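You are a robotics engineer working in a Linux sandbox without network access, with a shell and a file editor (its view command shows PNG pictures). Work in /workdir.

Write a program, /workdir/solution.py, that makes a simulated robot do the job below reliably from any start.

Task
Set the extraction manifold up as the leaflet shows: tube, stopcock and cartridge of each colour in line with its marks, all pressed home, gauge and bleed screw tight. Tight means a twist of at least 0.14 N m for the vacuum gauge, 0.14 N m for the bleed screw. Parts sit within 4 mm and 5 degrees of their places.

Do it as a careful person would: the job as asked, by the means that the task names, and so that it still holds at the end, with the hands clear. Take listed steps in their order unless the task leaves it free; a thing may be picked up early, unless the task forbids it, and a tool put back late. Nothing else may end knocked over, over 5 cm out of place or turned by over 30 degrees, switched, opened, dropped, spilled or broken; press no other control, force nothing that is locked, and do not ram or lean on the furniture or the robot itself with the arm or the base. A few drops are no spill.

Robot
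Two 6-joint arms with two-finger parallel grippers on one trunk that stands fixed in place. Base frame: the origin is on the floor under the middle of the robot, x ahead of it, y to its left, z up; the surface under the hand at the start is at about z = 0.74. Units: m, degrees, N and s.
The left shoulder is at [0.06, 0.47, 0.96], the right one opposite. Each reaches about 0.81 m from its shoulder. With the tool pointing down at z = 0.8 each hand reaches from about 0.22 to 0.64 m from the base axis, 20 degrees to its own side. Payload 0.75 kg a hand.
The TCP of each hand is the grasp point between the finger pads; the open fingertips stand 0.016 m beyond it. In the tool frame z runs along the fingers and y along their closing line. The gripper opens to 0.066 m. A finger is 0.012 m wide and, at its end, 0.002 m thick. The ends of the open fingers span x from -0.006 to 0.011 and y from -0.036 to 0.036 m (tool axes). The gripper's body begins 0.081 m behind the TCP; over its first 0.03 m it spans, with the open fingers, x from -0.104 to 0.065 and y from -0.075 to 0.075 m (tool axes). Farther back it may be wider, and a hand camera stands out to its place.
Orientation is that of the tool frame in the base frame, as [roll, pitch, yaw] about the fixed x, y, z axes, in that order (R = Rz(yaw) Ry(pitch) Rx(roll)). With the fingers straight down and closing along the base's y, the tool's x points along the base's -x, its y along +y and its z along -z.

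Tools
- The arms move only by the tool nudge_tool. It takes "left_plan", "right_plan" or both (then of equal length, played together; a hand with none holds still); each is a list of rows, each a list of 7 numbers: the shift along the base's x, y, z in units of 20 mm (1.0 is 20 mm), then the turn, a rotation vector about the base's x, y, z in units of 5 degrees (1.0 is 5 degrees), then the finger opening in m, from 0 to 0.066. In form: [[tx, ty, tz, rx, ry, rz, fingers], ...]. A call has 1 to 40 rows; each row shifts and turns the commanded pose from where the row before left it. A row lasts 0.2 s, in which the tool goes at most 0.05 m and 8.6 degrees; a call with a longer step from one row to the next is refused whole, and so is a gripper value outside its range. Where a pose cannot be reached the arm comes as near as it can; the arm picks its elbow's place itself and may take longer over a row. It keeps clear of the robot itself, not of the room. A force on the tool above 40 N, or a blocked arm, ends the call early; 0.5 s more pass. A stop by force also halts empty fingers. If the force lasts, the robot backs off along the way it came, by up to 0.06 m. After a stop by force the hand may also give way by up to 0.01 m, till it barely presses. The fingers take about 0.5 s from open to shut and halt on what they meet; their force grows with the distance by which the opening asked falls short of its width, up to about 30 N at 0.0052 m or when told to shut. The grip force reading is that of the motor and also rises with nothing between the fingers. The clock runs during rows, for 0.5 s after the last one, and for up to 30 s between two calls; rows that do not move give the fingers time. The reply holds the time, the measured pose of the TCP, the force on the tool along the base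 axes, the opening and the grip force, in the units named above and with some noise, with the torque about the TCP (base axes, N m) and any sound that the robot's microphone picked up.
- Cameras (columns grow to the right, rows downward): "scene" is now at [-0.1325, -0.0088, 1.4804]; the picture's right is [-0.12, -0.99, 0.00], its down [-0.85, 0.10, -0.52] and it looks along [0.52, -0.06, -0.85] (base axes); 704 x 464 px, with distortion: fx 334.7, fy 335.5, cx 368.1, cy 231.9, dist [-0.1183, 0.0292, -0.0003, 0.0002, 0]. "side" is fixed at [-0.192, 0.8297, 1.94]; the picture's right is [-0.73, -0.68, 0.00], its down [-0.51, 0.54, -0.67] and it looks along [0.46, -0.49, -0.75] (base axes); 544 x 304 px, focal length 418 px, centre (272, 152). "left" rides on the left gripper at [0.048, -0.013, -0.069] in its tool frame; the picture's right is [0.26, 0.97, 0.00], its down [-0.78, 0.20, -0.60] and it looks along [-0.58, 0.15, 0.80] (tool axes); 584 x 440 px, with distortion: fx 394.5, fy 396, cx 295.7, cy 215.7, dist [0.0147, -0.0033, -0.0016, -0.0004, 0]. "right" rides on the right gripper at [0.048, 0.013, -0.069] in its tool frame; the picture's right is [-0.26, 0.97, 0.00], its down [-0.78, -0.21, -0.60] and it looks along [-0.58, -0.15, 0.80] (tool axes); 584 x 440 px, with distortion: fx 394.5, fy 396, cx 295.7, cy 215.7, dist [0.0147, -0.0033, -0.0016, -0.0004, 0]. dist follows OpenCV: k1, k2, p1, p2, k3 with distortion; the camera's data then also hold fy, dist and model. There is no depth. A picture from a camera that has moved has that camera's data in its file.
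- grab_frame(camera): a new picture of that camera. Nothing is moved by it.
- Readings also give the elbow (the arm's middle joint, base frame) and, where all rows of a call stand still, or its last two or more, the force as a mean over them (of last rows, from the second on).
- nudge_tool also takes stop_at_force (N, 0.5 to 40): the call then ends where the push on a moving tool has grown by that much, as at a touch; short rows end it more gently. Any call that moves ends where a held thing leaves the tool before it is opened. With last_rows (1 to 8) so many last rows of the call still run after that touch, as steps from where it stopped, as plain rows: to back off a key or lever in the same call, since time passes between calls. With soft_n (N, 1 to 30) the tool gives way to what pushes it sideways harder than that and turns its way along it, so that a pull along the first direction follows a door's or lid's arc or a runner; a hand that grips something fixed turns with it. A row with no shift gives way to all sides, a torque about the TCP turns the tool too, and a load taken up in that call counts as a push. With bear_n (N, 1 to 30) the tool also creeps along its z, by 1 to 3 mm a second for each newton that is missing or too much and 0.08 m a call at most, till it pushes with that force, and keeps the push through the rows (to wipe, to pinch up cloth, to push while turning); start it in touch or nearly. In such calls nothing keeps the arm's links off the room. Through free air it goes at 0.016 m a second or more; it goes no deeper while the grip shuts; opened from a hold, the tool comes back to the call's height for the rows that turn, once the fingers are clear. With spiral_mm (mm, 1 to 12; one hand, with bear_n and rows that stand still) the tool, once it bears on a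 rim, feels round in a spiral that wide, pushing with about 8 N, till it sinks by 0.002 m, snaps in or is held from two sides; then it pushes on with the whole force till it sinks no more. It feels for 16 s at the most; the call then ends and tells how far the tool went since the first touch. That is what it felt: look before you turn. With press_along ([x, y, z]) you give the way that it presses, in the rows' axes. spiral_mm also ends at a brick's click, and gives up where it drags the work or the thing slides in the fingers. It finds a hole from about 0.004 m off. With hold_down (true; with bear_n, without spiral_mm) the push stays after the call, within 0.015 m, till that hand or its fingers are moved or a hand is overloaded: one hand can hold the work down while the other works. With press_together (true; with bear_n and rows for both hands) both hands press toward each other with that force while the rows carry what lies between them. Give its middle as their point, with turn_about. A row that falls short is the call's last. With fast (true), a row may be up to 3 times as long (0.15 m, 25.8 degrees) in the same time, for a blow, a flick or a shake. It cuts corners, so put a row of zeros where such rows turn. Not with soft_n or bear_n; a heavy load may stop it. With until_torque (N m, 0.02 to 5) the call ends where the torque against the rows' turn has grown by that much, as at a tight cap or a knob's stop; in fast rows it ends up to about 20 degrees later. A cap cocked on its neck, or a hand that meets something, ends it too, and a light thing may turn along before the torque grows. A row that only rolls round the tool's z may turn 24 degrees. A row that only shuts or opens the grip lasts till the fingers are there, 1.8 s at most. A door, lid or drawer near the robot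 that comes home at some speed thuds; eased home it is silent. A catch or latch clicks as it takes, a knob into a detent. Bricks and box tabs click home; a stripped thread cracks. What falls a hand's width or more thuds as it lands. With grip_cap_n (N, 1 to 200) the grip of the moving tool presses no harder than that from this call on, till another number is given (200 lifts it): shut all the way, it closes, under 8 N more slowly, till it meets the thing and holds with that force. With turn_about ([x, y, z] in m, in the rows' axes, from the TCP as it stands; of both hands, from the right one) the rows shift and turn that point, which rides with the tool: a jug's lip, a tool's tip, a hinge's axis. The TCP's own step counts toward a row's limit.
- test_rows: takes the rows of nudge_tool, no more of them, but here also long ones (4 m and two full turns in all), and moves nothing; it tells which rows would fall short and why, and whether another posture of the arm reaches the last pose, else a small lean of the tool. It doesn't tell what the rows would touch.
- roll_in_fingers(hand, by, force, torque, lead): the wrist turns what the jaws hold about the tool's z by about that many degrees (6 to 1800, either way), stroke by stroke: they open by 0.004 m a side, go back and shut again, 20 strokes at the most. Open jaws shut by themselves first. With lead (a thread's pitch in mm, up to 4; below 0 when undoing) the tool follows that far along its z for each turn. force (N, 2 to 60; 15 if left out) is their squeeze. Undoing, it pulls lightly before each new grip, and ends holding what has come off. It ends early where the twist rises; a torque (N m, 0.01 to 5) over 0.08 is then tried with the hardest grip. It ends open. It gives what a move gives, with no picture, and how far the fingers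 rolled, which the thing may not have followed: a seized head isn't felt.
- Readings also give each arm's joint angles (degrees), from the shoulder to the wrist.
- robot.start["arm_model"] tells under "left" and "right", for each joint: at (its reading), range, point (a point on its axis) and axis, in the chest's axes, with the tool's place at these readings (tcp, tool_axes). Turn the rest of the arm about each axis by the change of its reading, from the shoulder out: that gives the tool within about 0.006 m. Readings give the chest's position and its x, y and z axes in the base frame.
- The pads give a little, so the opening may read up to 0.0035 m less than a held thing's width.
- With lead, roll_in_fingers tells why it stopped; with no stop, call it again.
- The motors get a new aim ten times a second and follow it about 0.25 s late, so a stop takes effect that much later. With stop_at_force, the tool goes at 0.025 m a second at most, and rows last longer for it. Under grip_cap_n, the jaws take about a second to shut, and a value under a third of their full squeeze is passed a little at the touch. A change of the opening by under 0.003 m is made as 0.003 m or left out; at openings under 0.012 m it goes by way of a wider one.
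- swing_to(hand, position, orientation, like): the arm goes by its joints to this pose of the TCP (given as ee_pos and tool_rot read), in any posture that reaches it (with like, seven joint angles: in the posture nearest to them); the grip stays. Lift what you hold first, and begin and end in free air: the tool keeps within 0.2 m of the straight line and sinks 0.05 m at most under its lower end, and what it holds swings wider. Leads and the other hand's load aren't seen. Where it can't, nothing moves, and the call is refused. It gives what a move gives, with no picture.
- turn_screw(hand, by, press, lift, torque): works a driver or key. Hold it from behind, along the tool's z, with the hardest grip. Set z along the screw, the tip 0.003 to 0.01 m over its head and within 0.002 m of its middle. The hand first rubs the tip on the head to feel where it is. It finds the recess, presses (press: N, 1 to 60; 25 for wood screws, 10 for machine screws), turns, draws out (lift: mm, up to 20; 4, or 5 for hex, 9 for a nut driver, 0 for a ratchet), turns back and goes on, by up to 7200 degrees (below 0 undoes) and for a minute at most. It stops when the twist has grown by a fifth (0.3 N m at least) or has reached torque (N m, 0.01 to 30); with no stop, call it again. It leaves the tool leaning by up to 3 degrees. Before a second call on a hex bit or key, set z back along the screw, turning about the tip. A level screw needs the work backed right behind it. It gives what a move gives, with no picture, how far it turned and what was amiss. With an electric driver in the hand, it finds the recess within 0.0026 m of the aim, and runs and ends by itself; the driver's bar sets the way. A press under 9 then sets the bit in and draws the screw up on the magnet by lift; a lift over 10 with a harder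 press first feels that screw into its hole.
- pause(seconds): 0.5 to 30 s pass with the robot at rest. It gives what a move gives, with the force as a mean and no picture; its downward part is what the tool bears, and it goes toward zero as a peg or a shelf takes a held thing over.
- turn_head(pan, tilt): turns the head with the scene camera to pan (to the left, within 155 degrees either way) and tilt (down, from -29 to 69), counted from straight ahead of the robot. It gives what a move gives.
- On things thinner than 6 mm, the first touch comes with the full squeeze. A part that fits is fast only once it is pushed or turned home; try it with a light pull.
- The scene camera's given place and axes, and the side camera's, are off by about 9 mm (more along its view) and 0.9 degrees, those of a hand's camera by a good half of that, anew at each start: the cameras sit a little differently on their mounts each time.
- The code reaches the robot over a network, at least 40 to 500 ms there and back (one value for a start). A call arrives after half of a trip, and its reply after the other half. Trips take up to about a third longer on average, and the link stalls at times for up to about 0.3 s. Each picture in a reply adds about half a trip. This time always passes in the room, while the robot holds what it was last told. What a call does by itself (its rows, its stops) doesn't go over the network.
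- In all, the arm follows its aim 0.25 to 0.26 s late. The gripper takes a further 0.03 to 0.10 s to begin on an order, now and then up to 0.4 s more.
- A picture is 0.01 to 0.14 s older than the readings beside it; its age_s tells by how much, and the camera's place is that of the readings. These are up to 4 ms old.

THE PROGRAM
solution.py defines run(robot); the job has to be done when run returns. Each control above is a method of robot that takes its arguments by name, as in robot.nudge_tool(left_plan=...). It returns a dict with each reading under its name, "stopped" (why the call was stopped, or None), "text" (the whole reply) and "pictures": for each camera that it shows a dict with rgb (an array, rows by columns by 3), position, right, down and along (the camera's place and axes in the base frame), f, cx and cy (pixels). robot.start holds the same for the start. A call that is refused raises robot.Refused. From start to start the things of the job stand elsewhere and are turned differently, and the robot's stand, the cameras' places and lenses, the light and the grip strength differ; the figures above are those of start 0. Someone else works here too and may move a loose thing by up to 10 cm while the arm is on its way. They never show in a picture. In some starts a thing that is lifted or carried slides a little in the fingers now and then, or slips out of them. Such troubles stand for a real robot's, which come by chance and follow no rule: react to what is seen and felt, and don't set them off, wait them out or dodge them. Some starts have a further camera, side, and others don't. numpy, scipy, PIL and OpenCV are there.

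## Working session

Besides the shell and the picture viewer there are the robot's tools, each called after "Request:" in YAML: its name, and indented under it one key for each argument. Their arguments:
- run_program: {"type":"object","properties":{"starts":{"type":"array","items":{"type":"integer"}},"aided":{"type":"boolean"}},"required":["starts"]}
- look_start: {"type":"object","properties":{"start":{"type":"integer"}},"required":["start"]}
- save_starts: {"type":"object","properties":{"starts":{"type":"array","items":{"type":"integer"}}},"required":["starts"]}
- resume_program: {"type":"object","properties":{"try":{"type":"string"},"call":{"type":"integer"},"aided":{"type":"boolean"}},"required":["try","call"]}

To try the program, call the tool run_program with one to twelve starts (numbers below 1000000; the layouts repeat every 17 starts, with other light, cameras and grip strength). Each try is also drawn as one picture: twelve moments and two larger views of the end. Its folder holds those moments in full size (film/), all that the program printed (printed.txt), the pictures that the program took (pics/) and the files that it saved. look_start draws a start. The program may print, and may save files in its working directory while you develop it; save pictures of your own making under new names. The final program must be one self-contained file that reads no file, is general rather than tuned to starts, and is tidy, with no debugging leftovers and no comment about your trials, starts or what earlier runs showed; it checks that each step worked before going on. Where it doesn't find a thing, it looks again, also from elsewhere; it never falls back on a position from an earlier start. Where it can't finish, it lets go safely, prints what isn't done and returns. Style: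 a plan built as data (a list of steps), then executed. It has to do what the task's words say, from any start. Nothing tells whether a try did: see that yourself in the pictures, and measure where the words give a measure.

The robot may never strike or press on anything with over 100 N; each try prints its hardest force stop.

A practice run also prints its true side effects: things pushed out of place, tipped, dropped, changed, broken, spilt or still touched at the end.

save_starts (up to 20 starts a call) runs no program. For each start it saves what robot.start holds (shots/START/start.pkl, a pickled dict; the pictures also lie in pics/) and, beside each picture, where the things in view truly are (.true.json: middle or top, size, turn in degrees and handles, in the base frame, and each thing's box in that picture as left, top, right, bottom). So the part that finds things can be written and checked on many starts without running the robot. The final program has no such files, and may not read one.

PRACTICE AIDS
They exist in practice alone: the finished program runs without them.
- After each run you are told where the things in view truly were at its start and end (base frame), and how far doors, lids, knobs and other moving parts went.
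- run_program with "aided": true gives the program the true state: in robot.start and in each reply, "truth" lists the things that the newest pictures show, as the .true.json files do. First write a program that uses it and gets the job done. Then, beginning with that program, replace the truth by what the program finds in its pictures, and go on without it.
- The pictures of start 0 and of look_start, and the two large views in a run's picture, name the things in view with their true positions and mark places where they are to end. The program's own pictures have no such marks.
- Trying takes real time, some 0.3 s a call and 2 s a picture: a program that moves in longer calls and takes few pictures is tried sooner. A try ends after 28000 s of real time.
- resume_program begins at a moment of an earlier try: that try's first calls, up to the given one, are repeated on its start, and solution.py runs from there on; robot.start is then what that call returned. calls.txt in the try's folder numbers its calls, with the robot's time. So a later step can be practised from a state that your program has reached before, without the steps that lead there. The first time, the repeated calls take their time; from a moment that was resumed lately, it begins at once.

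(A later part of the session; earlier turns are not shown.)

```bash
cd /workdir/dev; cat p1_base.py p2_solids.py p4_things.py
```

```text
"""Sets up a vacuum extraction manifold with a two-armed robot.

The arms are soft and their readings are only roughly true, so every grasp and every insertion
is steered by the hand's own camera: solid models of the parts are fitted to the edges in its
pictures. The scene camera supplies a map of the bench, which is used to plan the grasps and to
slide the tank to where the working arm reaches it.
"""
from collections import namedtuple
from contextlib import contextmanager
from itertools import islice, product

import cv2
import numpy as np
from scipy.optimize import least_squares, linear_sum_assignment
from scipy.sparse import csr_matrix
from scipy.sparse.csgraph import dijkstra
from scipy.spatial import ConvexHull
from scipy.spatial.distance import cdist
from scipy.spatial.transform import Rotation

MM = 0.001
BENCH = 0.74
UP = np.array([0.0, 0.0, 1.0])
COLOURS = ("red", "yellow", "green", "blue", "purple")


class Trouble(Exception):
    """A step could not be done."""


class Lost(Trouble):
    """A thing is not where the map has it."""

    def __init__(self, thing):
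        super().__init__(f"the {thing.name} was not found")
        self.thing = thing


class Moved(Trouble):
    """A thing has turned up in another place, so that the way to it must be planned anew."""


# ----------------------------------------------------------------------------------------------
# Poses: 4 x 4 matrices, metres and degrees
# ----------------------------------------------------------------------------------------------

def turn(vector):
    return cv2.Rodrigues(np.asarray(vector, float))[0]


def turn_vector(matrix):
    return Rotation.from_matrix(matrix).as_rotvec()


def pose(place=(0, 0, 0), rotation=None):
    result = np.eye(4)
    result[:3, 3] = place
    if rotation is not None:
        result[:3, :3] = rotation
    return result


def planar(x, y, yaw, z=0.0):
    return pose((x, y, z), turn(UP * np.radians(yaw)))


def lift(height):
    return pose(UP * height)


def inverse(frame):
    rotation = frame[:3, :3].T
    return pose(-rotation @ frame[:3, 3], rotation)


def apply(frame, points):
    return np.asarray(points, float) @ frame[:3, :3].T + frame[:3, 3]


def yaw_of(frame):
    return np.degrees(np.arctan2(frame[1, 0], frame[0, 0]))


def lean_of(frame):
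    return np.degrees(np.arccos(np.clip(frame[2, 2], -1, 1)))


def wrap(angle):
    return (angle + 180) % 360 - 180


def unit(vectors):
    return vectors / (np.linalg.norm(vectors, axis=-1, keepdims=True) + 1e-12)


def tool_pose(place, heading, tilt=0.0):
    """The tool pointing down, then leant by tilt so that it points toward the heading."""
    leant = turn((0, -np.radians(tilt), 0)) @ np.diag([-1.0, 1.0, -1.0])
    return pose(place, turn(UP * np.radians(heading)) @ leant)


# ----------------------------------------------------------------------------------------------
# Solid models
# ----------------------------------------------------------------------------------------------

# How each material looks, as a multiple of the bench's red, green and blue, and how opaque it is.
LOOKS = {
    "white": (1.20, 1.27, 1.42, 1.0),
    "grey": (0.60, 0.63, 0.70, 1.0),
    "dark": (0.41, 0.45, 0.54, 1.0),
    "black": (0.22, 0.23, 0.27, 1.0),
    "finger": (0.16, 0.17, 0.19, 1.0),
    "brass": (0.80, 0.62, 0.17, 1.0),
    "clear": (0.62, 0.68, 0.78, 0.65),
    "glass": (0.62, 0.82, 0.85, 0.14),
    "glass edges": (1.0, 1.0, 1.0, 0.0),
    "red": (1.10, 0.38, 0.40, 1.0),
    "yellow": (1.30, 1.18, 0.40, 1.0),
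    "green": (0.42, 0.88, 0.60, 1.0),
    "blue": (0.42, 0.65, 1.38, 1.0),
    "purple": (0.72, 0.52, 1.18, 1.0),
}
SIDE_LIGHT = np.array([0.56, 0.53, 0.48])
EDGE_SPACING = 1.25 * MM


class Hull:
    """A convex solid with flat faces. trust tells how far a fit may rely on its edges."""

    def __init__(self, corners, look, trust=1.0):
        self.corners, self.look, self.trust = np.array(corners, float) * MM, look, trust
        hull = ConvexHull(self.corners)
        self.planes = hull.equations[np.unique(hull.equations.round(5), axis=0, return_index=True)[1]]
        self.lines = sorted(
            tuple(sorted(set(hull.simplices[face]) & set(hull.simplices[other])))
            for face, others in enumerate(hull.neighbors) for other in others
            if face < other and hull.equations[face, :3] @ hull.equations[other, :3] < 0.95)

    def edges(self):
        points, tangents = [], []
        for first, second in self.lines:
            start, span = self.corners[first], self.corners[second] - self.corners[first]
            count = int(np.linalg.norm(span) / EDGE_SPACING - 0.33)
            points.append(start + np.outer((np.arange(count) + 1) / (count + 1), span))
            tangents.append(np.tile(unit(span), (count, 1)))
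        return np.vstack(points), np.vstack(tangents)


class Cylinder:
    """An upright cylinder; one of no height is a printed disc or the mouth of a hole."""

    def __init__(self, x, y, diameter, bottom, top, look, trust=1.0):
        self.flat = top == bottom
        top += 0.05 * self.flat
        self.shape = np.array([x, y, diameter / 2, bottom, top]) * MM
        self.look, self.trust = look, trust
        x, y, radius = x * MM, y * MM, diameter / 2 * MM
        self.corners = np.array([(x + radius * np.cos(a), y + radius * np.sin(a), z * MM)
                                 for a in np.arange(8) * np.pi / 4 for z in (bottom, top)])

    def edges(self):
        x, y, radius, bottom, top = self.shape
        count = 24 if radius > 5.3 * MM else 12
        angles = np.arange(count) * 2 * np.pi / count
        outward = np.column_stack([np.cos(angles), np.sin(angles), 0 * angles])
        heights = (top,) if self.flat else (bottom, top)
        return (np.vstack([(x, y, z) + radius * outward for z in heights]),
                np.vstack([np.cross(UP, outward)] * len(heights)))

    def outline(self, eye):
        """Points on the two lines that bound the cylinder as seen from the eye."""
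        x, y, radius, bottom, top = self.shape
        count = int((top - bottom) / (1.5 * MM) - 0.33)
        toward = np.arctan2(eye[1] - y, eye[0] - x)
        spread = np.arccos(min(1.0, radius / (np.hypot(eye[0] - x, eye[1] - y) + 1e-9)))
        return np.array([(x + radius * np.cos(a), y + radius * np.sin(a), z)
                         for a in (toward - spread, toward + spread)
                         for z in np.linspace(bottom, top, max(count, 0) + 2)[1:-1]]).reshape(-1, 3)


def box(xs, ys, zs, look, trust=1.0):
    """A box between the given limits in mm; a single number stands for a width about zero."""
    xs, ys, zs = [(-v / 2, v / 2) if np.isscalar(v) else v for v in (xs, ys, zs)]
    return Hull([(x, y, z) for x in xs for y in ys for z in zs], look, trust)


class Model:
    """Solids that are fixed to one another."""

    def __init__(self, solids):
        self.solids = solids
        self.rounds = [s for s in solids if isinstance(s, Cylinder)]
        hulls = [s for s in solids if isinstance(s, Hull)]
        self.shapes = np.array([s.shape for s in self.rounds]).reshape(-1, 5)
        most = max([len(s.planes) for s in hulls], default=1)
        self.planes = np.array([np.resize(s.planes, (most, 4)) for s in hulls]).reshape(-1, most, 4)
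        self.looks = np.array([LOOKS[s.look] for s in self.rounds + hulls])
        self.corners = np.vstack([s.corners for s in solids])
        self.fixed_edges = [(*s.edges(), s) for s in solids if s.trust]

    def edges(self, eye):
        """Points, tangents, trust and glassiness of all edges that may show from the eye."""
        found = list(self.fixed_edges)
        for solid in self.rounds:
            if solid.trust:
                points = solid.outline(eye)
                found.append((points, np.tile(UP, (len(points), 1)), solid))
        counts = [len(f[0]) for f in found]
        return (np.vstack([f[0] for f in found]), np.vstack([f[1] for f in found]),
                np.repeat([f[2].trust for f in found], counts),
                np.repeat([f[2].look.startswith("glass") for f in found], counts))

    def gap(self, points):
        """How far each point is from the nearest solid, at least."""
        sideways = np.linalg.norm(points[:, None, :2] - self.shapes[:, :2], axis=2) - self.shapes[:, 2]
        rounds = np.maximum(sideways, np.maximum(self.shapes[:, 3] - points[:, 2:], points[:, 2:] - self.shapes[:, 4]))
        hulls = (self.planes[..., :3] @ points.T + self.planes[..., 3:]).max(1).T
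        return np.hstack([rounds, hulls]).min(1)

    def hits(self, eye, rays):
        """Distance to each solid along each ray (infinite for a miss), and whether it is hit from above."""
        with np.errstate(divide="ignore", invalid="ignore"):
            offset = eye[:2] - self.shapes[:, :2]
            flat = (rays[:, :2] ** 2).sum(1)[:, None] + 1e-12
            half = rays[:, :2] @ offset.T
            root = np.sqrt(half ** 2 - flat * ((offset ** 2).sum(1) - self.shapes[:, 2] ** 2))
            low, high = [(self.shapes[:, k] - eye[2]) / rays[:, 2:] for k in (3, 4)]
            side, cap = (-half - root) / flat, np.minimum(low, high)
            enter, leave = np.maximum(side, cap), np.minimum((-half + root) / flat, np.maximum(low, high))
            round_hits = np.where((enter < leave) & (enter > 0), enter, np.inf)
            round_tops = (cap > side) & (rays[:, 2:] < 0)
            slope = (rays @ self.planes[..., :3].reshape(-1, 3).T).reshape(len(rays), *self.planes.shape[:2])
            reach = -(self.planes[..., :3] @ eye + self.planes[..., 3]) / slope
            entries = np.where(slope < 0, reach, -np.inf)
            enter, leave = entries.max(2), np.where(slope > 0, reach, np.inf).min(2)
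            hull_hits = np.where((enter < leave) & (enter > 0), enter, np.inf)
            hull_tops = self.planes[np.arange(len(self.planes)), entries.argmax(2), 2] > 0.8
        return np.hstack([round_hits, hull_hits]), np.hstack([round_tops, hull_tops])


def trace(scene, eye, rays, reach=None):
    """The colour that each ray meets in a scene of (model, pose) pairs, and how much light gets
    as far as reach."""
    distances, tops, looks = [], [], []
    for model, frame in scene:
        distance, top = model.hits(apply(inverse(frame), eye), rays @ frame[:3, :3])
        met = np.isfinite(distance).any(0)
        distances.append(distance[:, met])
        tops.append(top[:, met])
        looks.append(model.looks[met])
    distances, tops, looks = np.hstack(distances), np.hstack(tops), np.vstack(looks)
    order = np.argsort(distances, 1)[:, :9]
    distances, tops = np.take_along_axis(distances, order, 1), np.take_along_axis(tops, order, 1)
    opacity = looks[order, 3] * np.isfinite(distances)
    colours = looks[order, :3] * np.where((tops | (opacity < 1))[..., None], 1.0, SIDE_LIGHT)
    through = np.cumprod(np.column_stack([np.ones(len(rays)), 1 - opacity]), 1)
    colour = (colours * (opacity * through[:, :-1])[..., None]).sum(1) + through[:, -1:]
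    if reach is None:
        return colour
    return colour, np.prod(1 - opacity * (distances < reach[:, None] - 0.4 * MM), 1)


# ----------------------------------------------------------------------------------------------
# The things on the bench (sizes in mm; each has its origin under its middle)
# ----------------------------------------------------------------------------------------------

Part = namedtuple("Part", "kind colour")
GAUGE, BLEED = Part("gauge", "black"), Part("bleed screw", "brass")
PORT_PITCH, RACK_PITCH = 34, 37
THREAD_X, THREAD_START, THREAD_END = 116, 48.5, 42.3
BANDS = {"tube": 62, "cartridge": 57, "stopcock": 17}
TANK_FLOOR, TANK_RIM, LID_LEGS, LID_TOP, CARRIER_TOP = 6, 95, 28, 50, 52
STACKING = {"tank": 0.0, "carrier": TANK_FLOOR * MM, "lid": (TANK_RIM - LID_LEGS) * MM}


def part_solids(part, x=0, z=0):
    """The solids of a small part whose lowest point is at x, z."""
    def ring(diameter, bottom, top, look, trust=1.0):
        return Cylinder(x, 0, diameter, z + bottom, z + top, look, trust)

    if part.kind == "tube":
        return [ring(16, 4, 50, "clear", 0.5), ring(16, 50, 73.5, part.colour), ring(16, 73.5, 75, "clear", 0.2)]
    if part.kind == "cartridge":
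        return [ring(4, 0, 10, "clear", 0.3), ring(15.3, 12, 44, "clear", 0.5), ring(15.3, 44, 70, part.colour),
                ring(15.3, 70, 72.5, "clear", 0.2), ring(20, 72.5, 74, "clear", 0.2)]
    if part.kind == "stopcock":
        return [ring(4, 0, 8, "white", 0.3), ring(12, 8, 26, part.colour), ring(12, 26, 36, "white"),
                box((x - 1.4, x + 1.4), (-14.6, -10.7), (z + 10.4, z + 25.5), part.colour, 0.5),
                box((x - 3, x + 3), (-10.7, 0), (z + 15, z + 21), part.colour, 0)]
    if part.kind == "gauge":
        return [ring(10, 0, 17, "brass", 0), ring(40, 17, 34, "black"), ring(37.5, 34, 35, "black"),
                ring(35.8, 35, 35, "white")]
    return [ring(10, 0, 17, "brass", 0), ring(25.6, 17, 28.3, "brass"), ring(24.6, 28.3, 29, "brass")]


class Thing:
    """Something that stands on the bench, with the small parts that it holds."""

    def __init__(self, name, size, solids, probes, walls=None):
        self.name, self.size, self.solids, self.own_probes = name, size, solids, probes
        self.walls = walls
        self.holds = {}
        self.frame = None
        self.stack = [self]
        self._models = {}

    @property
    def bulk(self):
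        """What a hand must keep clear of."""
        return self.walls or self.model

    def outline(self, margin=0.0):
        """The corners of its footprint, in its own axes."""
        half = np.array(self.size[:2]) * MM / 2 + margin
        return np.array([(x * half[0], y * half[1], 0) for x, y in ((1, 1), (-1, 1), (-1, -1), (1, -1))])

    @property
    def model(self):
        key = frozenset(self.holds.items())
        if key not in self._models:
            parts = [solid for part, seat in self.holds.items() for solid in part_solids(part, *seat)]
            self._models[key] = Model(self.solids + parts)
        return self._models[key]

    @property
    def probes(self):
        """Points of the thing, with the kind of surface that shows there."""
        marks = {kind: (height, "vivid") for kind, height in BANDS.items()}
        marks.update({"gauge": (35, "white"), "bleed screw": (27, "yellow")})
        return self.own_probes + [(x, 0, z + marks[part.kind][0], marks[part.kind][1], 2)
                                  for part, (x, z) in self.holds.items()]

    def move_to(self, frame):
        """Moves it on the map, with all that it stands on or that stands on it."""
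        change = frame @ inverse(self.frame)
        for thing in self.stack:
            moved = change @ thing.frame
            thing.frame = planar(*moved[:2, 3], yaw_of(moved), thing.frame[2, 3])

    @contextmanager
    def lacking(self, part):
        """Leaves one part out for a while."""
        holds, self.holds = self.holds, {other: seat for other, seat in self.holds.items() if other != part}
        try:
            yield
        finally:
            self.holds = holds

    def seat(self, part):
        x, z = self.holds[part]
        return pose((x * MM, 0, z * MM))


def grid(xs, ys, zs, kind, weight=1.0):
    return [(x, y, z, kind, weight) for x in xs for y in ys for z in zs]


def make_tank():
    """Each glass surface tints what lies behind it, so the tank is made of thin sheets."""
    def sheet(level):
        return level - 0.05, level

    solids = [box(279.4, 77.4, (-2, TANK_RIM), "glass edges"), box(268.4, 66, (7, TANK_RIM), "glass edges"),
              box(268.4, 66, sheet(7), "glass", 0)]
    for side in (1, -1):
        for x, y, bottom in ((139.7, 38.7, -2), (134.2, 33, 7)):
            solids += [box(2 * x, sheet(side * y), (bottom, TANK_RIM), "glass", 0),
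                       box(sheet(side * x), 2 * y, (bottom, TANK_RIM), "glass", 0)]
        solids += [box(279.4, (side * 33, side * 38.7), sheet(TANK_RIM), "glass", 0),
                   box((side * 134.2, side * 139.7), 66, sheet(TANK_RIM), "glass", 0)]
    probes = grid((-132, -90, -45, 0, 45, 90, 132), (-33, 33), (8, 48, 87), "tinted")
    walls = [box(280, (side * 33, side * 39), (0, TANK_RIM), "glass", 0) for side in (1, -1)]
    walls += [box((side * 134, side * 140), 78, (0, TANK_RIM), "glass", 0) for side in (1, -1)]
    return Thing("tank", (280, 78, TANK_RIM), solids, probes, Model(walls))


def make_carrier():
    solids = [box(265, 62, (0, 4), "white"), box(244, 38, (47, CARRIER_TOP), "white"),
              box(170, 32, (4, 20), "grey", 0)]
    solids += [Cylinder(side * 108, 0, 14, 4, 84, "white") for side in (1, -1)]
    probes = grid((-112, -88, -51, -17, 17, 51, 88, 112), (-13, 0, 13), (CARRIER_TOP,), "white", 0.4)
    probes += grid((-125, 125), (-24, 24), (4,), "white", 0.5)
    for index, colour in enumerate(COLOURS):
        x = (index - 2) * PORT_PITCH
        solids += [Cylinder(x, 0, 17.5, CARRIER_TOP, CARRIER_TOP, "grey", 0.4),
                   box((x - 9, x + 9), (-19.1, -11.5), (47, CARRIER_TOP + 0.1), colour)]
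        probes += [(x, -15, CARRIER_TOP, colour, 2), (x, 0, CARRIER_TOP, "dark", 0.6)]
    return Thing("carrier", (265, 62, 84), solids, probes)


def make_lid():
    solids = [box(280, 78, (30, 38), "white"), box(279, 77, (LID_LEGS, 30), "black", 0),
              box(265, 26, (38, LID_TOP), "white"), box((132, 152), 6, (41, 47), "brass", 0)]
    solids += [Cylinder(x, y, 8, 1, LID_LEGS, "black", 0.5) for x in (-129, 129) for y in (-28, 28)]
    solids += [Cylinder(x, 0, 11, LID_TOP, LID_TOP, "grey", 0.5) for x in (-THREAD_X, THREAD_X)]
    probes = grid((-130, -95, 95, 130), (-30, 30), (38,), "white") + grid((-51, -17, 17, 51), (0, 30), (44,), "white")
    for index, colour in enumerate(COLOURS):
        x = (index - 2) * PORT_PITCH
        solids += [Cylinder(x, -26, 16.8, 38, 38, colour), Cylinder(x, 0, 4.6, LID_TOP, LID_TOP, "dark", 0.3)]
        probes.append((x, -26, 38, colour, 3))
    return Thing("lid", (304, 78, LID_TOP), solids, probes)


def make_leaflet():
    """A board that leans back from the front edge of its footprint."""
    board = Hull([(x, y, z) for x in (-212, 212) for y, z in ((-80, 0), (80, 257), (80, 0))], "white", 0)
    probes = []
    for share in (0.04, 0.3, 0.6, 0.96):
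        y, z = 160 * share - 80, round(257 * share)
        probes += grid((-200, -140, -70, 0, 70, 140, 200), (y,), (z,), "white")
        probes += grid((-226, 226), (y,), (z,), "white", -1)
    probes += grid((-200, -100, 0, 100, 200), (-92,), (0,), "white", -1)
    probes += grid((-200, -100, 0, 100, 200), (88,), (272,), "white", -1)
    return Thing("leaflet", (424, 160, 257), [board], probes)


# For each kind of rack: its length, width and height, and how high above the bench its parts stand.
RACKS = {"tube": (190, 44, 30, 4), "cartridge": (190, 44, 34, 4), "stopcock": (190, 48, 16, 8),
         "screw": (130, 56, 18, 10)}


def make_rack(kind, colours=COLOURS):
    length, width, height, foot = RACKS[kind]
    xs, ys = np.linspace(-1, 1, 6) * (length / 2 - 6), (6 - width / 2, width / 2 - 6)
    probes = grid(xs, ys, (3, height), "dark", 0.5)
    probes += grid((-length / 2 - 12, length / 2 + 12), (0,), (height // 2,), "dark", -1)
    rack = Thing(kind + " rack", (length, width, height), [box(length, width, (0, height), "dark")], probes)
    if kind == "screw":
        rack.holds = {BLEED: (-33, foot), GAUGE: (33, foot)}
    else:
        rack.holds = {Part(kind, colour): ((index - 2) * RACK_PITCH, foot) for index, colour in enumerate(colours)}
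    return rack
```

```bash
cd /workdir/dev; cat p3_vision.py p5_arm.py
```

```text
# ----------------------------------------------------------------------------------------------
# Pictures, and fitting models to them
# ----------------------------------------------------------------------------------------------

def tones(colours):
    """Brightness, green against red and blue against green, as logarithms."""
    logs = np.log(np.maximum(colours, 0) + 0.08)
    return np.stack([np.log(np.maximum(colours.mean(-1), 0) + 0.08),
                     logs[..., 1] - logs[..., 0], logs[..., 2] - logs[..., 1]], -1)


def bench_colour(pixels):
    """The commonest warm, bright colour among the pixels."""
    pixels = pixels.reshape(-1, 3)
    level = pixels.mean(1)
    pixels = pixels[(level > 0.55 * np.percentile(level, 90)) & (pixels.max(1) < 252)] + 1
    casts = np.log(pixels[:, 1:] / pixels[:, :2])
    counts, reds, blues = np.histogram2d(*casts.T, bins=100, range=[(-0.6, 0.4)] * 2)
    counts = cv2.GaussianBlur(counts, (0, 0), 1.2)
    peaks = np.argwhere((counts == cv2.dilate(counts, np.ones((5, 5)))) & (counts > 0.25 * counts.max()))
    red, blue = peaks[np.argmin(peaks.sum(1))]
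    near = np.hypot(casts[:, 0] - reds[red] - 0.005, casts[:, 1] - blues[blue] - 0.005) < 0.03
    return np.median(pixels[near], 0)


class Picture:
    """A picture with its lens and the camera's pose; colours are multiples of the bench's."""

    def __init__(self, data, frame=None, bench=None):
        axes = np.column_stack([data["right"], data["down"], data["along"]])
        self.frame = pose(data["position"], Rotation.from_matrix(axes).as_matrix()) if frame is None else frame
        self.focal = np.array([data["f"], data.get("fy", data["f"])])
        self.centre = np.array([data["cx"], data["cy"]])
        self.distortion = np.array(data.get("dist", np.zeros(5)), float)
        rgb = np.asarray(data["rgb"], np.float32)
        self.size = np.array(rgb.shape[1::-1])
        small = cv2.blur(rgb, (3, 3))[::3, ::3].reshape(-1, 3)
        self.bench = bench_colour(small) if bench is None else bench
        ratios = small / self.bench
        bare = (np.abs(tones(ratios)[:, 1:]).max(1) < 0.035) & (ratios.mean(1) > 0.5)
        level = np.median(ratios[bare]) if bare.mean() > 0.04 else np.percentile(ratios.mean(1), 90) / 1.1
        self.colours = (rgb / (self.bench * level)).astype(np.float32)

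    @property
    def eye(self):
        return self.frame[:3, 3]

    def project(self, points):
        """Pixels of points; those behind or far beside the camera land far outside the picture."""
        seen = (points - self.eye) @ self.frame[:3, :3]
        depth = np.maximum(seen[..., 2], 1e-6)
        x, y = np.clip(seen[..., 0] / depth, -9, 9), np.clip(seen[..., 1] / depth, -9, 9)
        k1, k2, p1, p2, k3 = self.distortion
        square = np.minimum(x * x + y * y, 2.5)
        radial = 1 + square * (k1 + square * (k2 + square * k3))
        bent = np.stack([x * radial + 2 * p1 * x * y + p2 * (square + 2 * x * x),
                         y * radial + 2 * p2 * x * y + p1 * (square + 2 * y * y)], -1)
        return bent * self.focal + self.centre - 0.5

    def rays(self, pixels):
        lens = np.array([[self.focal[0], 0, self.centre[0]], [0, self.focal[1], self.centre[1]], [0, 0, 1]])
        flat = cv2.undistortPoints(np.asarray(pixels, float).reshape(-1, 1, 2) + 0.5, lens, self.distortion)
        return unit(np.column_stack([flat[:, 0], np.ones(len(flat))])) @ self.frame[:3, :3].T

    def shows(self, pixels, margin=0):
        return ((pixels > margin) & (pixels < self.size - 1 - margin)).all(-1)

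    def sample(self, pixels, image=None):
        pixels = pixels.astype(np.float32)
        return cv2.remap(self.colours if image is None else image, pixels[..., 0], pixels[..., 1],
                         cv2.INTER_LINEAR, borderMode=cv2.BORDER_REPLICATE)


class Matches:
    """The edges of a model that should show in a picture, and where they are found in it."""

    def __init__(self, picture, model, frame, others, search):
        self.picture = picture
        points, tangents, trust, glass = model.edges(apply(inverse(frame), picture.eye))
        placed = apply(frame, points)
        pixels = picture.project(placed)
        along = picture.project(placed + tangents @ frame[:3, :3].T * MM) - pixels
        scale = np.linalg.norm(along, axis=1)
        stride = np.ceil(4.0 / (scale * EDGE_SPACING / MM + 1e-6)).clip(1, 99).astype(int)
        index = np.flatnonzero(picture.shows(pixels, 5) & (np.arange(len(points)) % stride == 0))
        self.count = 0
        if len(index):
            index, sides = self._showing(index, placed, pixels, unit(along), glass, [(model, frame)] + others)
            self.count = len(index)
        self.index, self.points, self.trust = index, points[index], trust[index]
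        self.normals = unit(along[index]) @ np.array([[0.0, 1.0], [-1.0, 0.0]])
        self.pixels = pixels[index]
        self.shifts = self.steps = np.zeros((0, 2 * search + 1))
        if self.count:
            self.shifts, self.steps = self._search(sides, glass[index], search)

    def _showing(self, index, placed, pixels, along, glass, scene):
        """Keeps the edge points that are in sight and have a clear, lone step of colour."""
        picture = self.picture
        away = placed[index] - picture.eye
        reach = np.linalg.norm(away, axis=1)
        index = index[trace(scene, picture.eye, away / reach[:, None], reach)[1] > 0.4]
        if not len(index):
            return index, None
        normals = along[index] @ np.array([[0.0, 1.0], [-1.0, 0.0]])
        probes = pixels[index, None] + np.array([-2.2, -0.5, 0.5, 2.2])[:, None] * normals[:, None]
        sides = tones(trace(scene, picture.eye, picture.rays(probes))).reshape(-1, 4, 3)
        weights = np.array([1.0, 4.0, 3.0])
        step = np.linalg.norm((sides[:, 2] - sides[:, 1]) * weights, axis=1)
        clutter = sum(np.linalg.norm((sides[:, a] - sides[:, b]) * weights, axis=1) for a, b in ((0, 1), (2, 3)))
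        keep = (step > np.where(glass[index], 0.08, 0.12)) & (clutter < 0.4 * step)
        return index[keep], sides[keep, 1:3]

    def _search(self, sides, glass, search):
        """The steps of colour along each normal: where they lie, and how like the expected one they are."""
        offsets = np.arange(-search - 4, search + 5)
        along = self.normals @ np.array([[0.0, 1.0], [-1.0, 0.0]])
        line = self.pixels[:, None] + offsets[:, None] * self.normals[:, None]
        spread = np.where(glass, 2.0, 1.0)[:, None, None] * along[:, None]
        profile = np.mean([self.picture.sample(line + k * spread) for k in (-1.5, -0.5, 0.5, 1.5)], 0)
        profile = cv2.sepFilter2D(profile, -1, np.array([0.25, 0.5, 0.25]), np.ones(1))
        shades, expected = tones(profile), sides[:, 1] - sides[:, 0]
        tint = cv2.sepFilter2D(shades[..., 1], -1, np.array([-1.0, -1.0, 0, 1.0, 1.0]), np.ones(1))
        strength = np.where(glass[:, None], (tint * np.sign(expected[:, 1:2]))[:, 1:-1],
                            np.linalg.norm(profile[:, 2:] - profile[:, :-2], axis=2))[:, 2:-2]
        before, peak, after = strength[:, :-2], strength[:, 1:-1], strength[:, 2:]
        left, right = shades[:, 2:-6], shades[:, 6:-2]
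        size = np.linalg.norm(expected[:, 1:], axis=1, keepdims=True)
        grain = 0.02 * (np.exp(-sides[..., 0].min(1, keepdims=True)) - 0.8)
        slack = np.column_stack([0.22 + 0.4 * np.abs(expected[:, 0]),
                                 0.02 + 0.4 * size + grain, 0.03 + 0.4 * size + grain])
        cost = (((right - left - 0.85 * expected[:, None]) / slack[:, None]) ** 2).sum(2)
        for seen, side in ((left, sides[:, 0]), (right, sides[:, 1])):
            vivid = np.linalg.norm(side[:, 1:], axis=1, keepdims=True)
            slack = np.array([0.6, 0.05, 0.07]) + np.array([0, 0.45, 0.45]) * (vivid + 0.3 * size + 2 * grain)
            cost += np.minimum((((seen - side[:, None]) / slack[:, None]) ** 2).sum(2), 5)
        faint = np.where(glass, 0.03, 0.05)[:, None]
        quality = np.exp(-cost / 6) * np.maximum(peak, 0) ** 2 / (peak ** 2 + faint ** 2)
        quality *= (peak >= before) & (peak > after)
        within = (0.5 * (after - before) / np.maximum(2 * peak - before - after, 1e-6)).clip(-0.5, 0.5)
        return offsets[4:-4] + within, quality

    def predict(self, frame):
        """How many pixels each edge shifts along its normal if the model stands at frame."""
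        return ((self.picture.project(apply(frame, self.points)) - self.pixels) * self.normals).sum(1)


class Fit:
    """The pose of a model that best explains the edges in a picture with other things in it.

    The pose may leave the guess by about slack = (mm along x, y, z, degrees about x, y, z), about the
    pivot and in the given axes of the model. Edges are searched for within fewer and fewer pixels.
    """

    def __init__(self, picture, model, others, guess, slack, pivot=(0, 0, 0), searches=(24, 8, 4), axes=np.eye(3)):
        self.guess, self.pivot = guess, np.asarray(pivot, float)
        root = np.kron(np.eye(2), axes) / np.r_[np.array(slack[:3]) * MM, np.radians(slack[3:])]
        self.stiffness = root @ root.T
        self.change = np.zeros(6)
        for search in searches:
            self.matches = Matches(picture, model, self.frame, others, search)
            if search > 6 and self.matches.steps.any():
                self._vote(search)
            for tolerance in np.geomspace(1.0 + search / 6, 0.7 + search / 16, 4):
                self._improve(tolerance)
        self._judge()

    def _moved(self, change):
        rotation = turn(change[3:])
        return self.guess @ pose(self.pivot + change[:3] - rotation @ self.pivot, rotation)

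    @property
    def frame(self):
        return self._moved(self.change)

    def _linearise(self):
        shifts = self.matches.predict(self.frame)
        moved = [self.matches.predict(self._moved(self.change + 1e-6 * axis)) for axis in np.eye(6)]
        return shifts, (np.column_stack(moved) - shifts[:, None]) / 1e-6

    def _nearest(self, shifts, tolerance):
        """For each edge, how far the likeliest step lies from it, and how good that step is."""
        errors = shifts[:, None] - self.matches.shifts
        best = np.argmax(self.matches.steps / (1 + (errors / (2 * tolerance)) ** 2), 1)[:, None]
        return np.take_along_axis(errors, best, 1)[:, 0], np.take_along_axis(self.matches.steps, best, 1)[:, 0]

    def _vote(self, search):
        """Draws poses from handfuls of steps and takes the one that the most telling edges agree with."""
        slopes, steps, trust = self._linearise()[1], self.matches.steps, self.matches.trust
        spread = np.linalg.inv(slopes.T @ (slopes * trust[:, None]) / 4 + self.stiffness)
        say = np.sqrt(((slopes @ spread) * slopes).sum(1)) * trust
        chances = (steps ** 2 * say[:, None]).ravel()
        drawn = np.random.default_rng(0).choice(chances.size, (1500, 8), p=chances / chances.sum())
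        chosen, shifts = slopes[drawn // steps.shape[1]], self.matches.shifts.ravel()[drawn][..., None]
        across = chosen.transpose(0, 2, 1) / 2
        changes = np.linalg.solve(across @ chosen + self.stiffness,
                                  across @ shifts - (self.stiffness @ self.change)[:, None])[..., 0]
        changes[0] = 0
        width = 0.8 + search / 16
        near = cv2.GaussianBlur(steps, (0, 0), width, sigmaY=0.01, borderType=cv2.BORDER_CONSTANT) * 2.5 * width
        near = np.pad(np.minimum(near, steps.max(1, keepdims=True)), ((0, 0), (1, 1)))
        columns = np.rint(changes @ slopes.T).astype(int).clip(-search - 1, search + 1) + search + 1
        strain = (((self.change + changes) @ self.stiffness) * (self.change + changes)).sum(1)
        self.change = self.change + changes[np.argmax(near[np.arange(len(say)), columns] @ say / say.sum() - 0.004 * strain)]

    def _improve(self, tolerance):
        shifts, slopes = self._linearise()
        errors, quality = self._nearest(shifts, tolerance)
        weights = quality * self.matches.trust / (1 + (errors / tolerance) ** 2) ** 2 / (2 * tolerance) ** 2
        self.information = slopes.T @ (slopes * weights[:, None]) + self.stiffness
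        self.change = self.change - np.linalg.solve(
            self.information, slopes.T @ (weights * errors) + self.stiffness @ self.change)

    def _judge(self):
        """support is the share of the expected edges that are where the model puts them, weakest the
        same for the direction with the least of it, and doubt how far the pivot may be off."""
        shifts, slopes = self._linearise()
        errors, quality = self._nearest(shifts, 1.0)
        trust = self.matches.trust
        agreed = trust * (np.abs(errors) < 1.5) * (quality > 0.12)
        expected, found = [slopes.T @ (slopes * share[:, None]) / 20 + self.stiffness for share in (trust, agreed)]
        self.support = agreed.sum() / (trust.sum() + 5)
        self.weakest = min(np.linalg.eigvals(np.linalg.solve(expected, found)).real.min(), self.support)
        self.doubt = np.sqrt(np.trace(np.linalg.inv(self.information)[:3, :3]))


def ramp(values, start, end):
    return np.clip((values - start) / (end - start), 0, 1)


def kinds_in(picture):
    """For each kind of surface, how much each pixel looks like it (0 to 1)."""
    shades = tones(cv2.GaussianBlur(picture.colours, (0, 0), 0.7))
    level, green, blue = np.exp(shades[..., 0]) - 0.08, shades[..., 1], shades[..., 2]
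    neutral = tones(np.array(LOOKS["white"][:3]))[1:] / 2
    cast = shades[..., 1:] - neutral
    vivid = ramp(np.linalg.norm(cast, axis=2), 0.15, 0.45) * ramp(level, 0.16, 0.26)
    kinds = {}
    for name in COLOURS:
        kinds[name] = vivid * ramp(unit(cast) @ unit(tones(np.array(LOOKS[name][:3]))[1:] - neutral), 0.72, 0.9)
    kinds["vivid"] = np.max([kinds[name] for name in COLOURS], 0)
    kinds["dark"] = ramp(level, 0.7, 0.5) * (1 - vivid)
    kinds["white"] = ramp(blue, 0.04, 0.09) * ramp(level, 0.75, 0.95) * (1 - vivid)
    kinds["tinted"] = ramp(green, 0.012, 0.04) * ramp(level, 0.6, 0.75) * ramp(blue - green, 0.04, 0.01) * (1 - vivid)
    kinds["bench"] = ramp(green, 0.04, 0.02) * ramp(blue, 0.08, 0.04) * ramp(level, 0.55, 0.7) * (1 - vivid)
    return {name: image.astype(np.float32) for name, image in kinds.items()}


def search_bench(picture, kinds, probes, centre, reach, yaws, cell, wanted=3, base=BENCH):
    """The likeliest poses, with scores, of a thing that stands within reach = (x, y) of the centre.

    Probes are (x, y, z in mm, kind of surface, weight) in the thing's own axes.
    """
    margin = int(np.ceil(max(np.hypot(p[0], p[1]) for p in probes) * MM / cell)) + 1
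    counts = [int(r / cell) for r in reach]
    xs, ys = [c + np.arange(-n - margin, n + margin + 1) * cell for c, n in zip(centre, counts)]
    grid = np.stack(np.meshgrid(xs, ys, indexing="ij"), -1)
    layers = {}
    for height in {p[2] for p in probes}:
        pixels = picture.project(np.dstack([grid, np.full(grid.shape[:2], base + height * MM)]))
        for kind in {p[3] for p in probes if p[2] == height}:
            layers[height, kind] = picture.sample(pixels, kinds[kind]) * picture.shows(pixels)
    scores = np.zeros((len(yaws), 2 * counts[0] + 1, 2 * counts[1] + 1), np.float32)
    offsets = np.array([p[:3] for p in probes]) * MM
    for score, yaw in zip(scores, yaws):
        for (i, j, _), probe in zip(np.rint(apply(planar(0, 0, yaw), offsets) / cell).astype(int) + margin, probes):
            score += probe[4] * layers[probe[2], probe[3]][i:i + score.shape[0], j:j + score.shape[1]]
    scores /= sum(p[4] for p in probes if p[4] > 0)
    best = scores.max(0)
    found = []
    for _ in range(wanted):
        i, j = np.unravel_index(best.argmax(), best.shape)
        found.append((best[i, j], planar(xs[i + margin], ys[j + margin], yaws[scores[:, i, j].argmax()], base)))
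        cv2.circle(best, (int(j), int(i)), int(0.025 / cell), -9, -1)
    return found


def fingers(opening):
    """Both fingers in the tool's axes."""
    solids = []
    for side in (1, -1):
        inner = opening / MM / 2 - 0.1
        tip = [(x, side * (inner + y), 16) for x in (-1.5, 8.5) for y in (0, 1.7)]
        knee = [(x, side * (inner + y), -29) for x in (-17.6, 17.6) for y in (4.45, 21.3)]
        root = [(x, side * (inner + y), z) for x, z in ((-19, -29), (19, -27), (30, -37), (30, -60), (-28, -60))
                for y in (4, 26)]
        solids += [Hull(tip + knee, "finger"), Hull(root, "finger", 0)]
    return Model(solids)


# ----------------------------------------------------------------------------------------------
# The arms
# ----------------------------------------------------------------------------------------------

WIDEST = 0.066
# Its weight lets each joint sag below its command, and friction leaves it some play about that.
SAG = np.radians([0.0, -0.9, -0.5, 0.0, 0.1, 0.0])
PLAY = np.radians([0.14, 1.2, 0.25, 0.17, 0.3, 0.15])
SAG_DOUBT = np.radians([0.08, 0.4, 0.3, 0.3, 0.3, 0.1])
STIFFNESS = np.degrees([3.3, 3.3, 4.9, 2.0, 2.0, 2.0])
# How much the end of a move scatters, and how far off the command may be after a call led by force.
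SCATTER = np.r_[[0.7 * MM] * 3, np.radians([0.14] * 3)]
AIM_DOUBT = np.r_[[8 * MM] * 3, np.radians([1.0] * 3)]


def spin(axis, angle):
    return turn(np.eye(3)[axis] * angle)


def heading_of(tool):
    return np.degrees(np.arctan2(-tool[0, 1], tool[1, 1]))


class Linkage:
    """The geometry of an arm: waist, shoulder, elbow and a spherical wrist."""

    def __init__(self, start, side):
        model = start["arm_model"][side]
        points = np.array(model["point"])
        self.shoulder = np.array(start["chest position"]) + points[1]
        self.upper, self.fore, self.hand = np.linalg.norm(
            np.diff([points[1], points[3], points[5], model["tcp"]], axis=0), axis=1)
        self.crank = np.arccos((points[3] - points[1])[2] / self.upper) * np.sign(
            np.cross(UP, points[3] - points[1]) @ model["axis"][1]) - np.radians(model["at"][1])
        self.limits = np.radians(np.delete(model["range"], 2, 0))

    def tool(self, joints):
        waist = spin(2, joints[0])
        upper, fore = waist @ spin(1, joints[1] + self.crank), waist @ spin(1, joints[1] + joints[2])
        rotation = fore @ spin(2, joints[3]) @ spin(1, joints[4]) @ spin(2, joints[5])
        return pose(self.shoulder + self.upper * upper[:, 2] + self.fore * fore[:, 2] + self.hand * rotation[:, 2],
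                    rotation)

    def stretch(self, tools):
        """The wrist's distance from the shoulder, as a share of the most there can be."""
        wrists = tools[..., :3, 3] - self.hand * tools[..., :3, 2]
        return np.linalg.norm(wrists - self.shoulder, axis=-1) / (self.upper + self.fore)

    def joints(self, tool):
        x, y, z = tool[:3, 3] - self.hand * tool[:3, 2] - self.shoulder
        distance = min(np.sqrt(x * x + y * y + z * z), 0.998 * (self.upper + self.fore))
        slope = np.arctan2(np.hypot(x, y), z)
        upper = slope - np.arccos((distance ** 2 + self.upper ** 2 - self.fore ** 2) / (2 * distance * self.upper))
        fore = slope + np.arccos((distance ** 2 + self.fore ** 2 - self.upper ** 2) / (2 * distance * self.fore))
        waist = np.arctan2(y, x)
        wrist = (spin(2, waist) @ spin(1, fore)).T @ tool[:3, :3]
        return np.array([waist, upper - self.crank, fore - upper + self.crank, np.arctan2(wrist[1, 2], wrist[0, 2]),
                         np.arccos(np.clip(wrist[2, 2], -1, 1)), np.arctan2(wrist[2, 1], -wrist[2, 0])])

    def jacobian(self, joints):
        base = self.tool(joints)
        moved = [self.tool(joints + 1e-5 * axis) for axis in np.eye(6)]
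        return np.array([np.r_[m[:3, 3] - base[:3, 3], turn_vector(m[:3, :3] @ base[:3, :3].T)] for m in moved]).T / 1e-5

    def between(self, start, end, step):
        """Poses from start to end, turning the way round that the wrist allows."""
        rolled = self.joints(end) - self.joints(start)
        swing = np.degrees(rolled[0] - rolled[5])
        swing = np.radians(swing + wrap(heading_of(end) - heading_of(start) - swing))
        rest = turn_vector(spin(2, -swing) @ end[:3, :3] @ start[:3, :3].T)
        shift = end[:3, 3] - start[:3, 3]
        count = int(max(np.linalg.norm(shift), 0.27 * np.hypot(swing, np.linalg.norm(rest))) / step) + 1
        return [pose(start[:3, 3] + t * shift, spin(2, t * swing) @ turn(t * rest) @ start[:3, :3])
                for t in np.arange(1, count + 1) / count]


class Arm:
    """Moves one arm to poses. Its joints stand off their readings by offsets, and its shoulder off its
    given place by a shift. A Kalman filter follows the sag and the play of the joints, and the error in
    what it takes the standing command to be."""

    def __init__(self, robot, side):
        self.robot, self.side = robot, side
        self.linkage = Linkage(robot.start, side)
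        self.offsets, self.shift, self.snapped = np.zeros(6), np.zeros(3), False
        self.note(robot.start)
        self.opening, self.sag, self.play = WIDEST, SAG, PLAY
        self.doubt = np.diag(np.r_[SAG_DOUBT, 0.3 * PLAY, np.zeros(6)] ** 2)
        self.forget_aim()

    def note(self, reply):
        rotation = Rotation.from_euler("xyz", reply[self.side + "_tool_rot"], degrees=True).as_matrix()
        self.joints = self.linkage.joints(pose(reply[self.side + "_ee_pos"] + self.shift, rotation)) + self.offsets
        self.tool = self.linkage.tool(self.joints)
        self.width, self.reply = reply[self.side + "_grip_width"], reply
        self.snapped = self.snapped or "snap" in reply.get("text", "")
        return reply

    def correct(self, offsets, shift):
        self.sag = self.sag - (offsets - self.offsets)
        self.linkage.shoulder = self.linkage.shoulder + shift - self.shift
        self.aim = pose(shift - self.shift) @ self.aim
        self.offsets, self.shift = offsets, shift
        self.note(self.reply)

    def forget_aim(self):
        """For when the robot has moved its command by itself."""
        self.aim = self.linkage.tool(self.joints + self.sag)
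        self.doubt[12:], self.doubt[:, 12:] = 0, 0
        self.doubt[12:, 12:] = np.diag(AIM_DOUBT ** 2)

    def send(self, aims, **options):
        """Commands one pose after the other; returns why the robot stopped, if it did."""
        rows = []
        for aim in aims:
            shift, swing = aim[:3, 3] - self.aim[:3, 3], turn_vector(aim[:3, :3] @ self.aim[:3, :3].T)
            parts = int(max(np.linalg.norm(shift) / 0.048, np.degrees(np.linalg.norm(swing)) / 8.3)) + 1
            rows += [[*map(float, np.r_[shift / 0.02, np.degrees(swing) / 5] / parts), self.opening]] * parts
            self.aim = aim
        for first in range(0, len(rows), 40):
            reply = self.note(self.robot.nudge_tool(**{self.side + "_plan": rows[first:first + 40]}, **options))
            if reply["stopped"]:
                self.forget_aim()
                return reply["stopped"]
        return None

    def glide(self, *targets, step=25 * MM, free=True, **options):
        """Goes through the targets on straight lines. In free air the miss at the end is learnt from."""
        path = [self.tool]
        for target in targets:
            path += self.linkage.between(path[-1], target, step)
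        began, last, way, aims = self.joints, self.joints, np.zeros(6), []
        for joints in map(self.linkage.joints, path[1:]):
            moving = np.abs(joints - last) > np.radians(0.06)
            way = np.where(moving, np.sign(joints - last), way)
            if not aims:
                aims.append(self.linkage.tool(last + self.sag + 0.8 * way * self.play))
            last = np.where(moving, joints, last)
            aims.append(self.linkage.tool(last + self.sag + way * self.play))
        stopped = self.send(aims + aims[-1:], **options)
        change = min(np.abs(self.joints - began).max() / np.radians(40), 1)
        self.doubt[:12, :12] += np.diag(np.r_[SAG_DOUBT, 0.2 * PLAY] ** 2) * (change ** 2 + 0.003)
        if free and not stopped:
            moved = self.joints - began
            self._learn(np.where(way, way, np.sign(moved) * (np.abs(moved) > np.radians(0.2))))
        return stopped

    def _learn(self, way):
        """A joint that has just moved stands at one end of its play."""
        known, to_joints = way != 0, np.linalg.inv(self.linkage.jacobian(self.joints))
        slopes = np.hstack([np.eye(6), np.diag(way), -to_joints])[known]
        surprise = (self.linkage.joints(self.aim) - self.joints - self.sag - way * self.play)[known]
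        noise = (to_joints * SCATTER ** 2) @ to_joints.T + np.eye(6) * np.radians(0.07) ** 2
        gain = self.doubt @ slopes.T @ np.linalg.inv(slopes @ self.doubt @ slopes.T + noise[np.ix_(known, known)])
        sag, play, shift, swing = np.split(gain @ surprise, [6, 12, 15])
        self.doubt = self.doubt - gain @ slopes @ self.doubt
        self.sag, self.play = self.sag + sag, np.clip(self.play + play, 0.2 * PLAY, 3 * PLAY)
        self.aim = pose(self.aim[:3, 3] + shift, turn(swing) @ self.aim[:3, :3])

    def miss(self, target, point=(0, 0, 0)):
        """How far a point of the tool is from where the target puts it; height counts half, and a
        degree as a millimetre."""
        swing = np.degrees(np.linalg.norm(turn_vector(target[:3, :3] @ self.tool[:3, :3].T)))
        return max(np.linalg.norm((apply(target, point) - apply(self.tool, point)) * (1, 1, 0.5)), swing * MM)

    def go(self, *targets, within=2 * MM, step=25 * MM, point=(0, 0, 0)):
        """Glides through the targets and corrects until the last one is met."""
        for attempt in range(6):
            if attempt and self.miss(targets[-1], point) < within:
                break
            stopped = self.glide(*(targets[-1:] if attempt else targets), step=step)
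            if stopped:
                raise Trouble(f"the {self.side} arm was stopped: {stopped}")

    def grip(self, opening, **options):
        self.opening = float(np.clip(opening, 0, WIDEST))
        self.send([self.aim], **options)

    def flex(self, force):
        """How far the joints give when the tool pushes straight down with a force."""
        return -force * self.linkage.jacobian(self.joints)[2] / STIFFNESS

    def push(self, tool, force):
        """Leans down at a pose with a force, the shoulder leading, and eases off again."""
        joints = self.linkage.joints(tool) + self.sag + self.play * np.eye(6)[1]
        self.send([self.linkage.tool(joints + self.flex(share * force)) for share in (0, 0.35, 0.7, 1, 1, 1)])
        self.ease()

    def ease(self):
        self.send([self.linkage.tool(self.joints + self.sag - 0.3 * self.play * np.eye(6)[1])] * 2)

    def roll(self, angles, force=0.0, **options):
        """Rolls the wrist clockwise through the angles; returns whether it was stopped, and the twist it feels."""
        joints = self.linkage.joints(self.aim) + self.flex(force)
        stopped = self.send([self.linkage.tool(joints + np.eye(6)[5] * np.radians(a)) for a in angles], **options)
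        return stopped, -np.dot(self.reply[self.side + "_torque"], self.tool[:3, 2])
```

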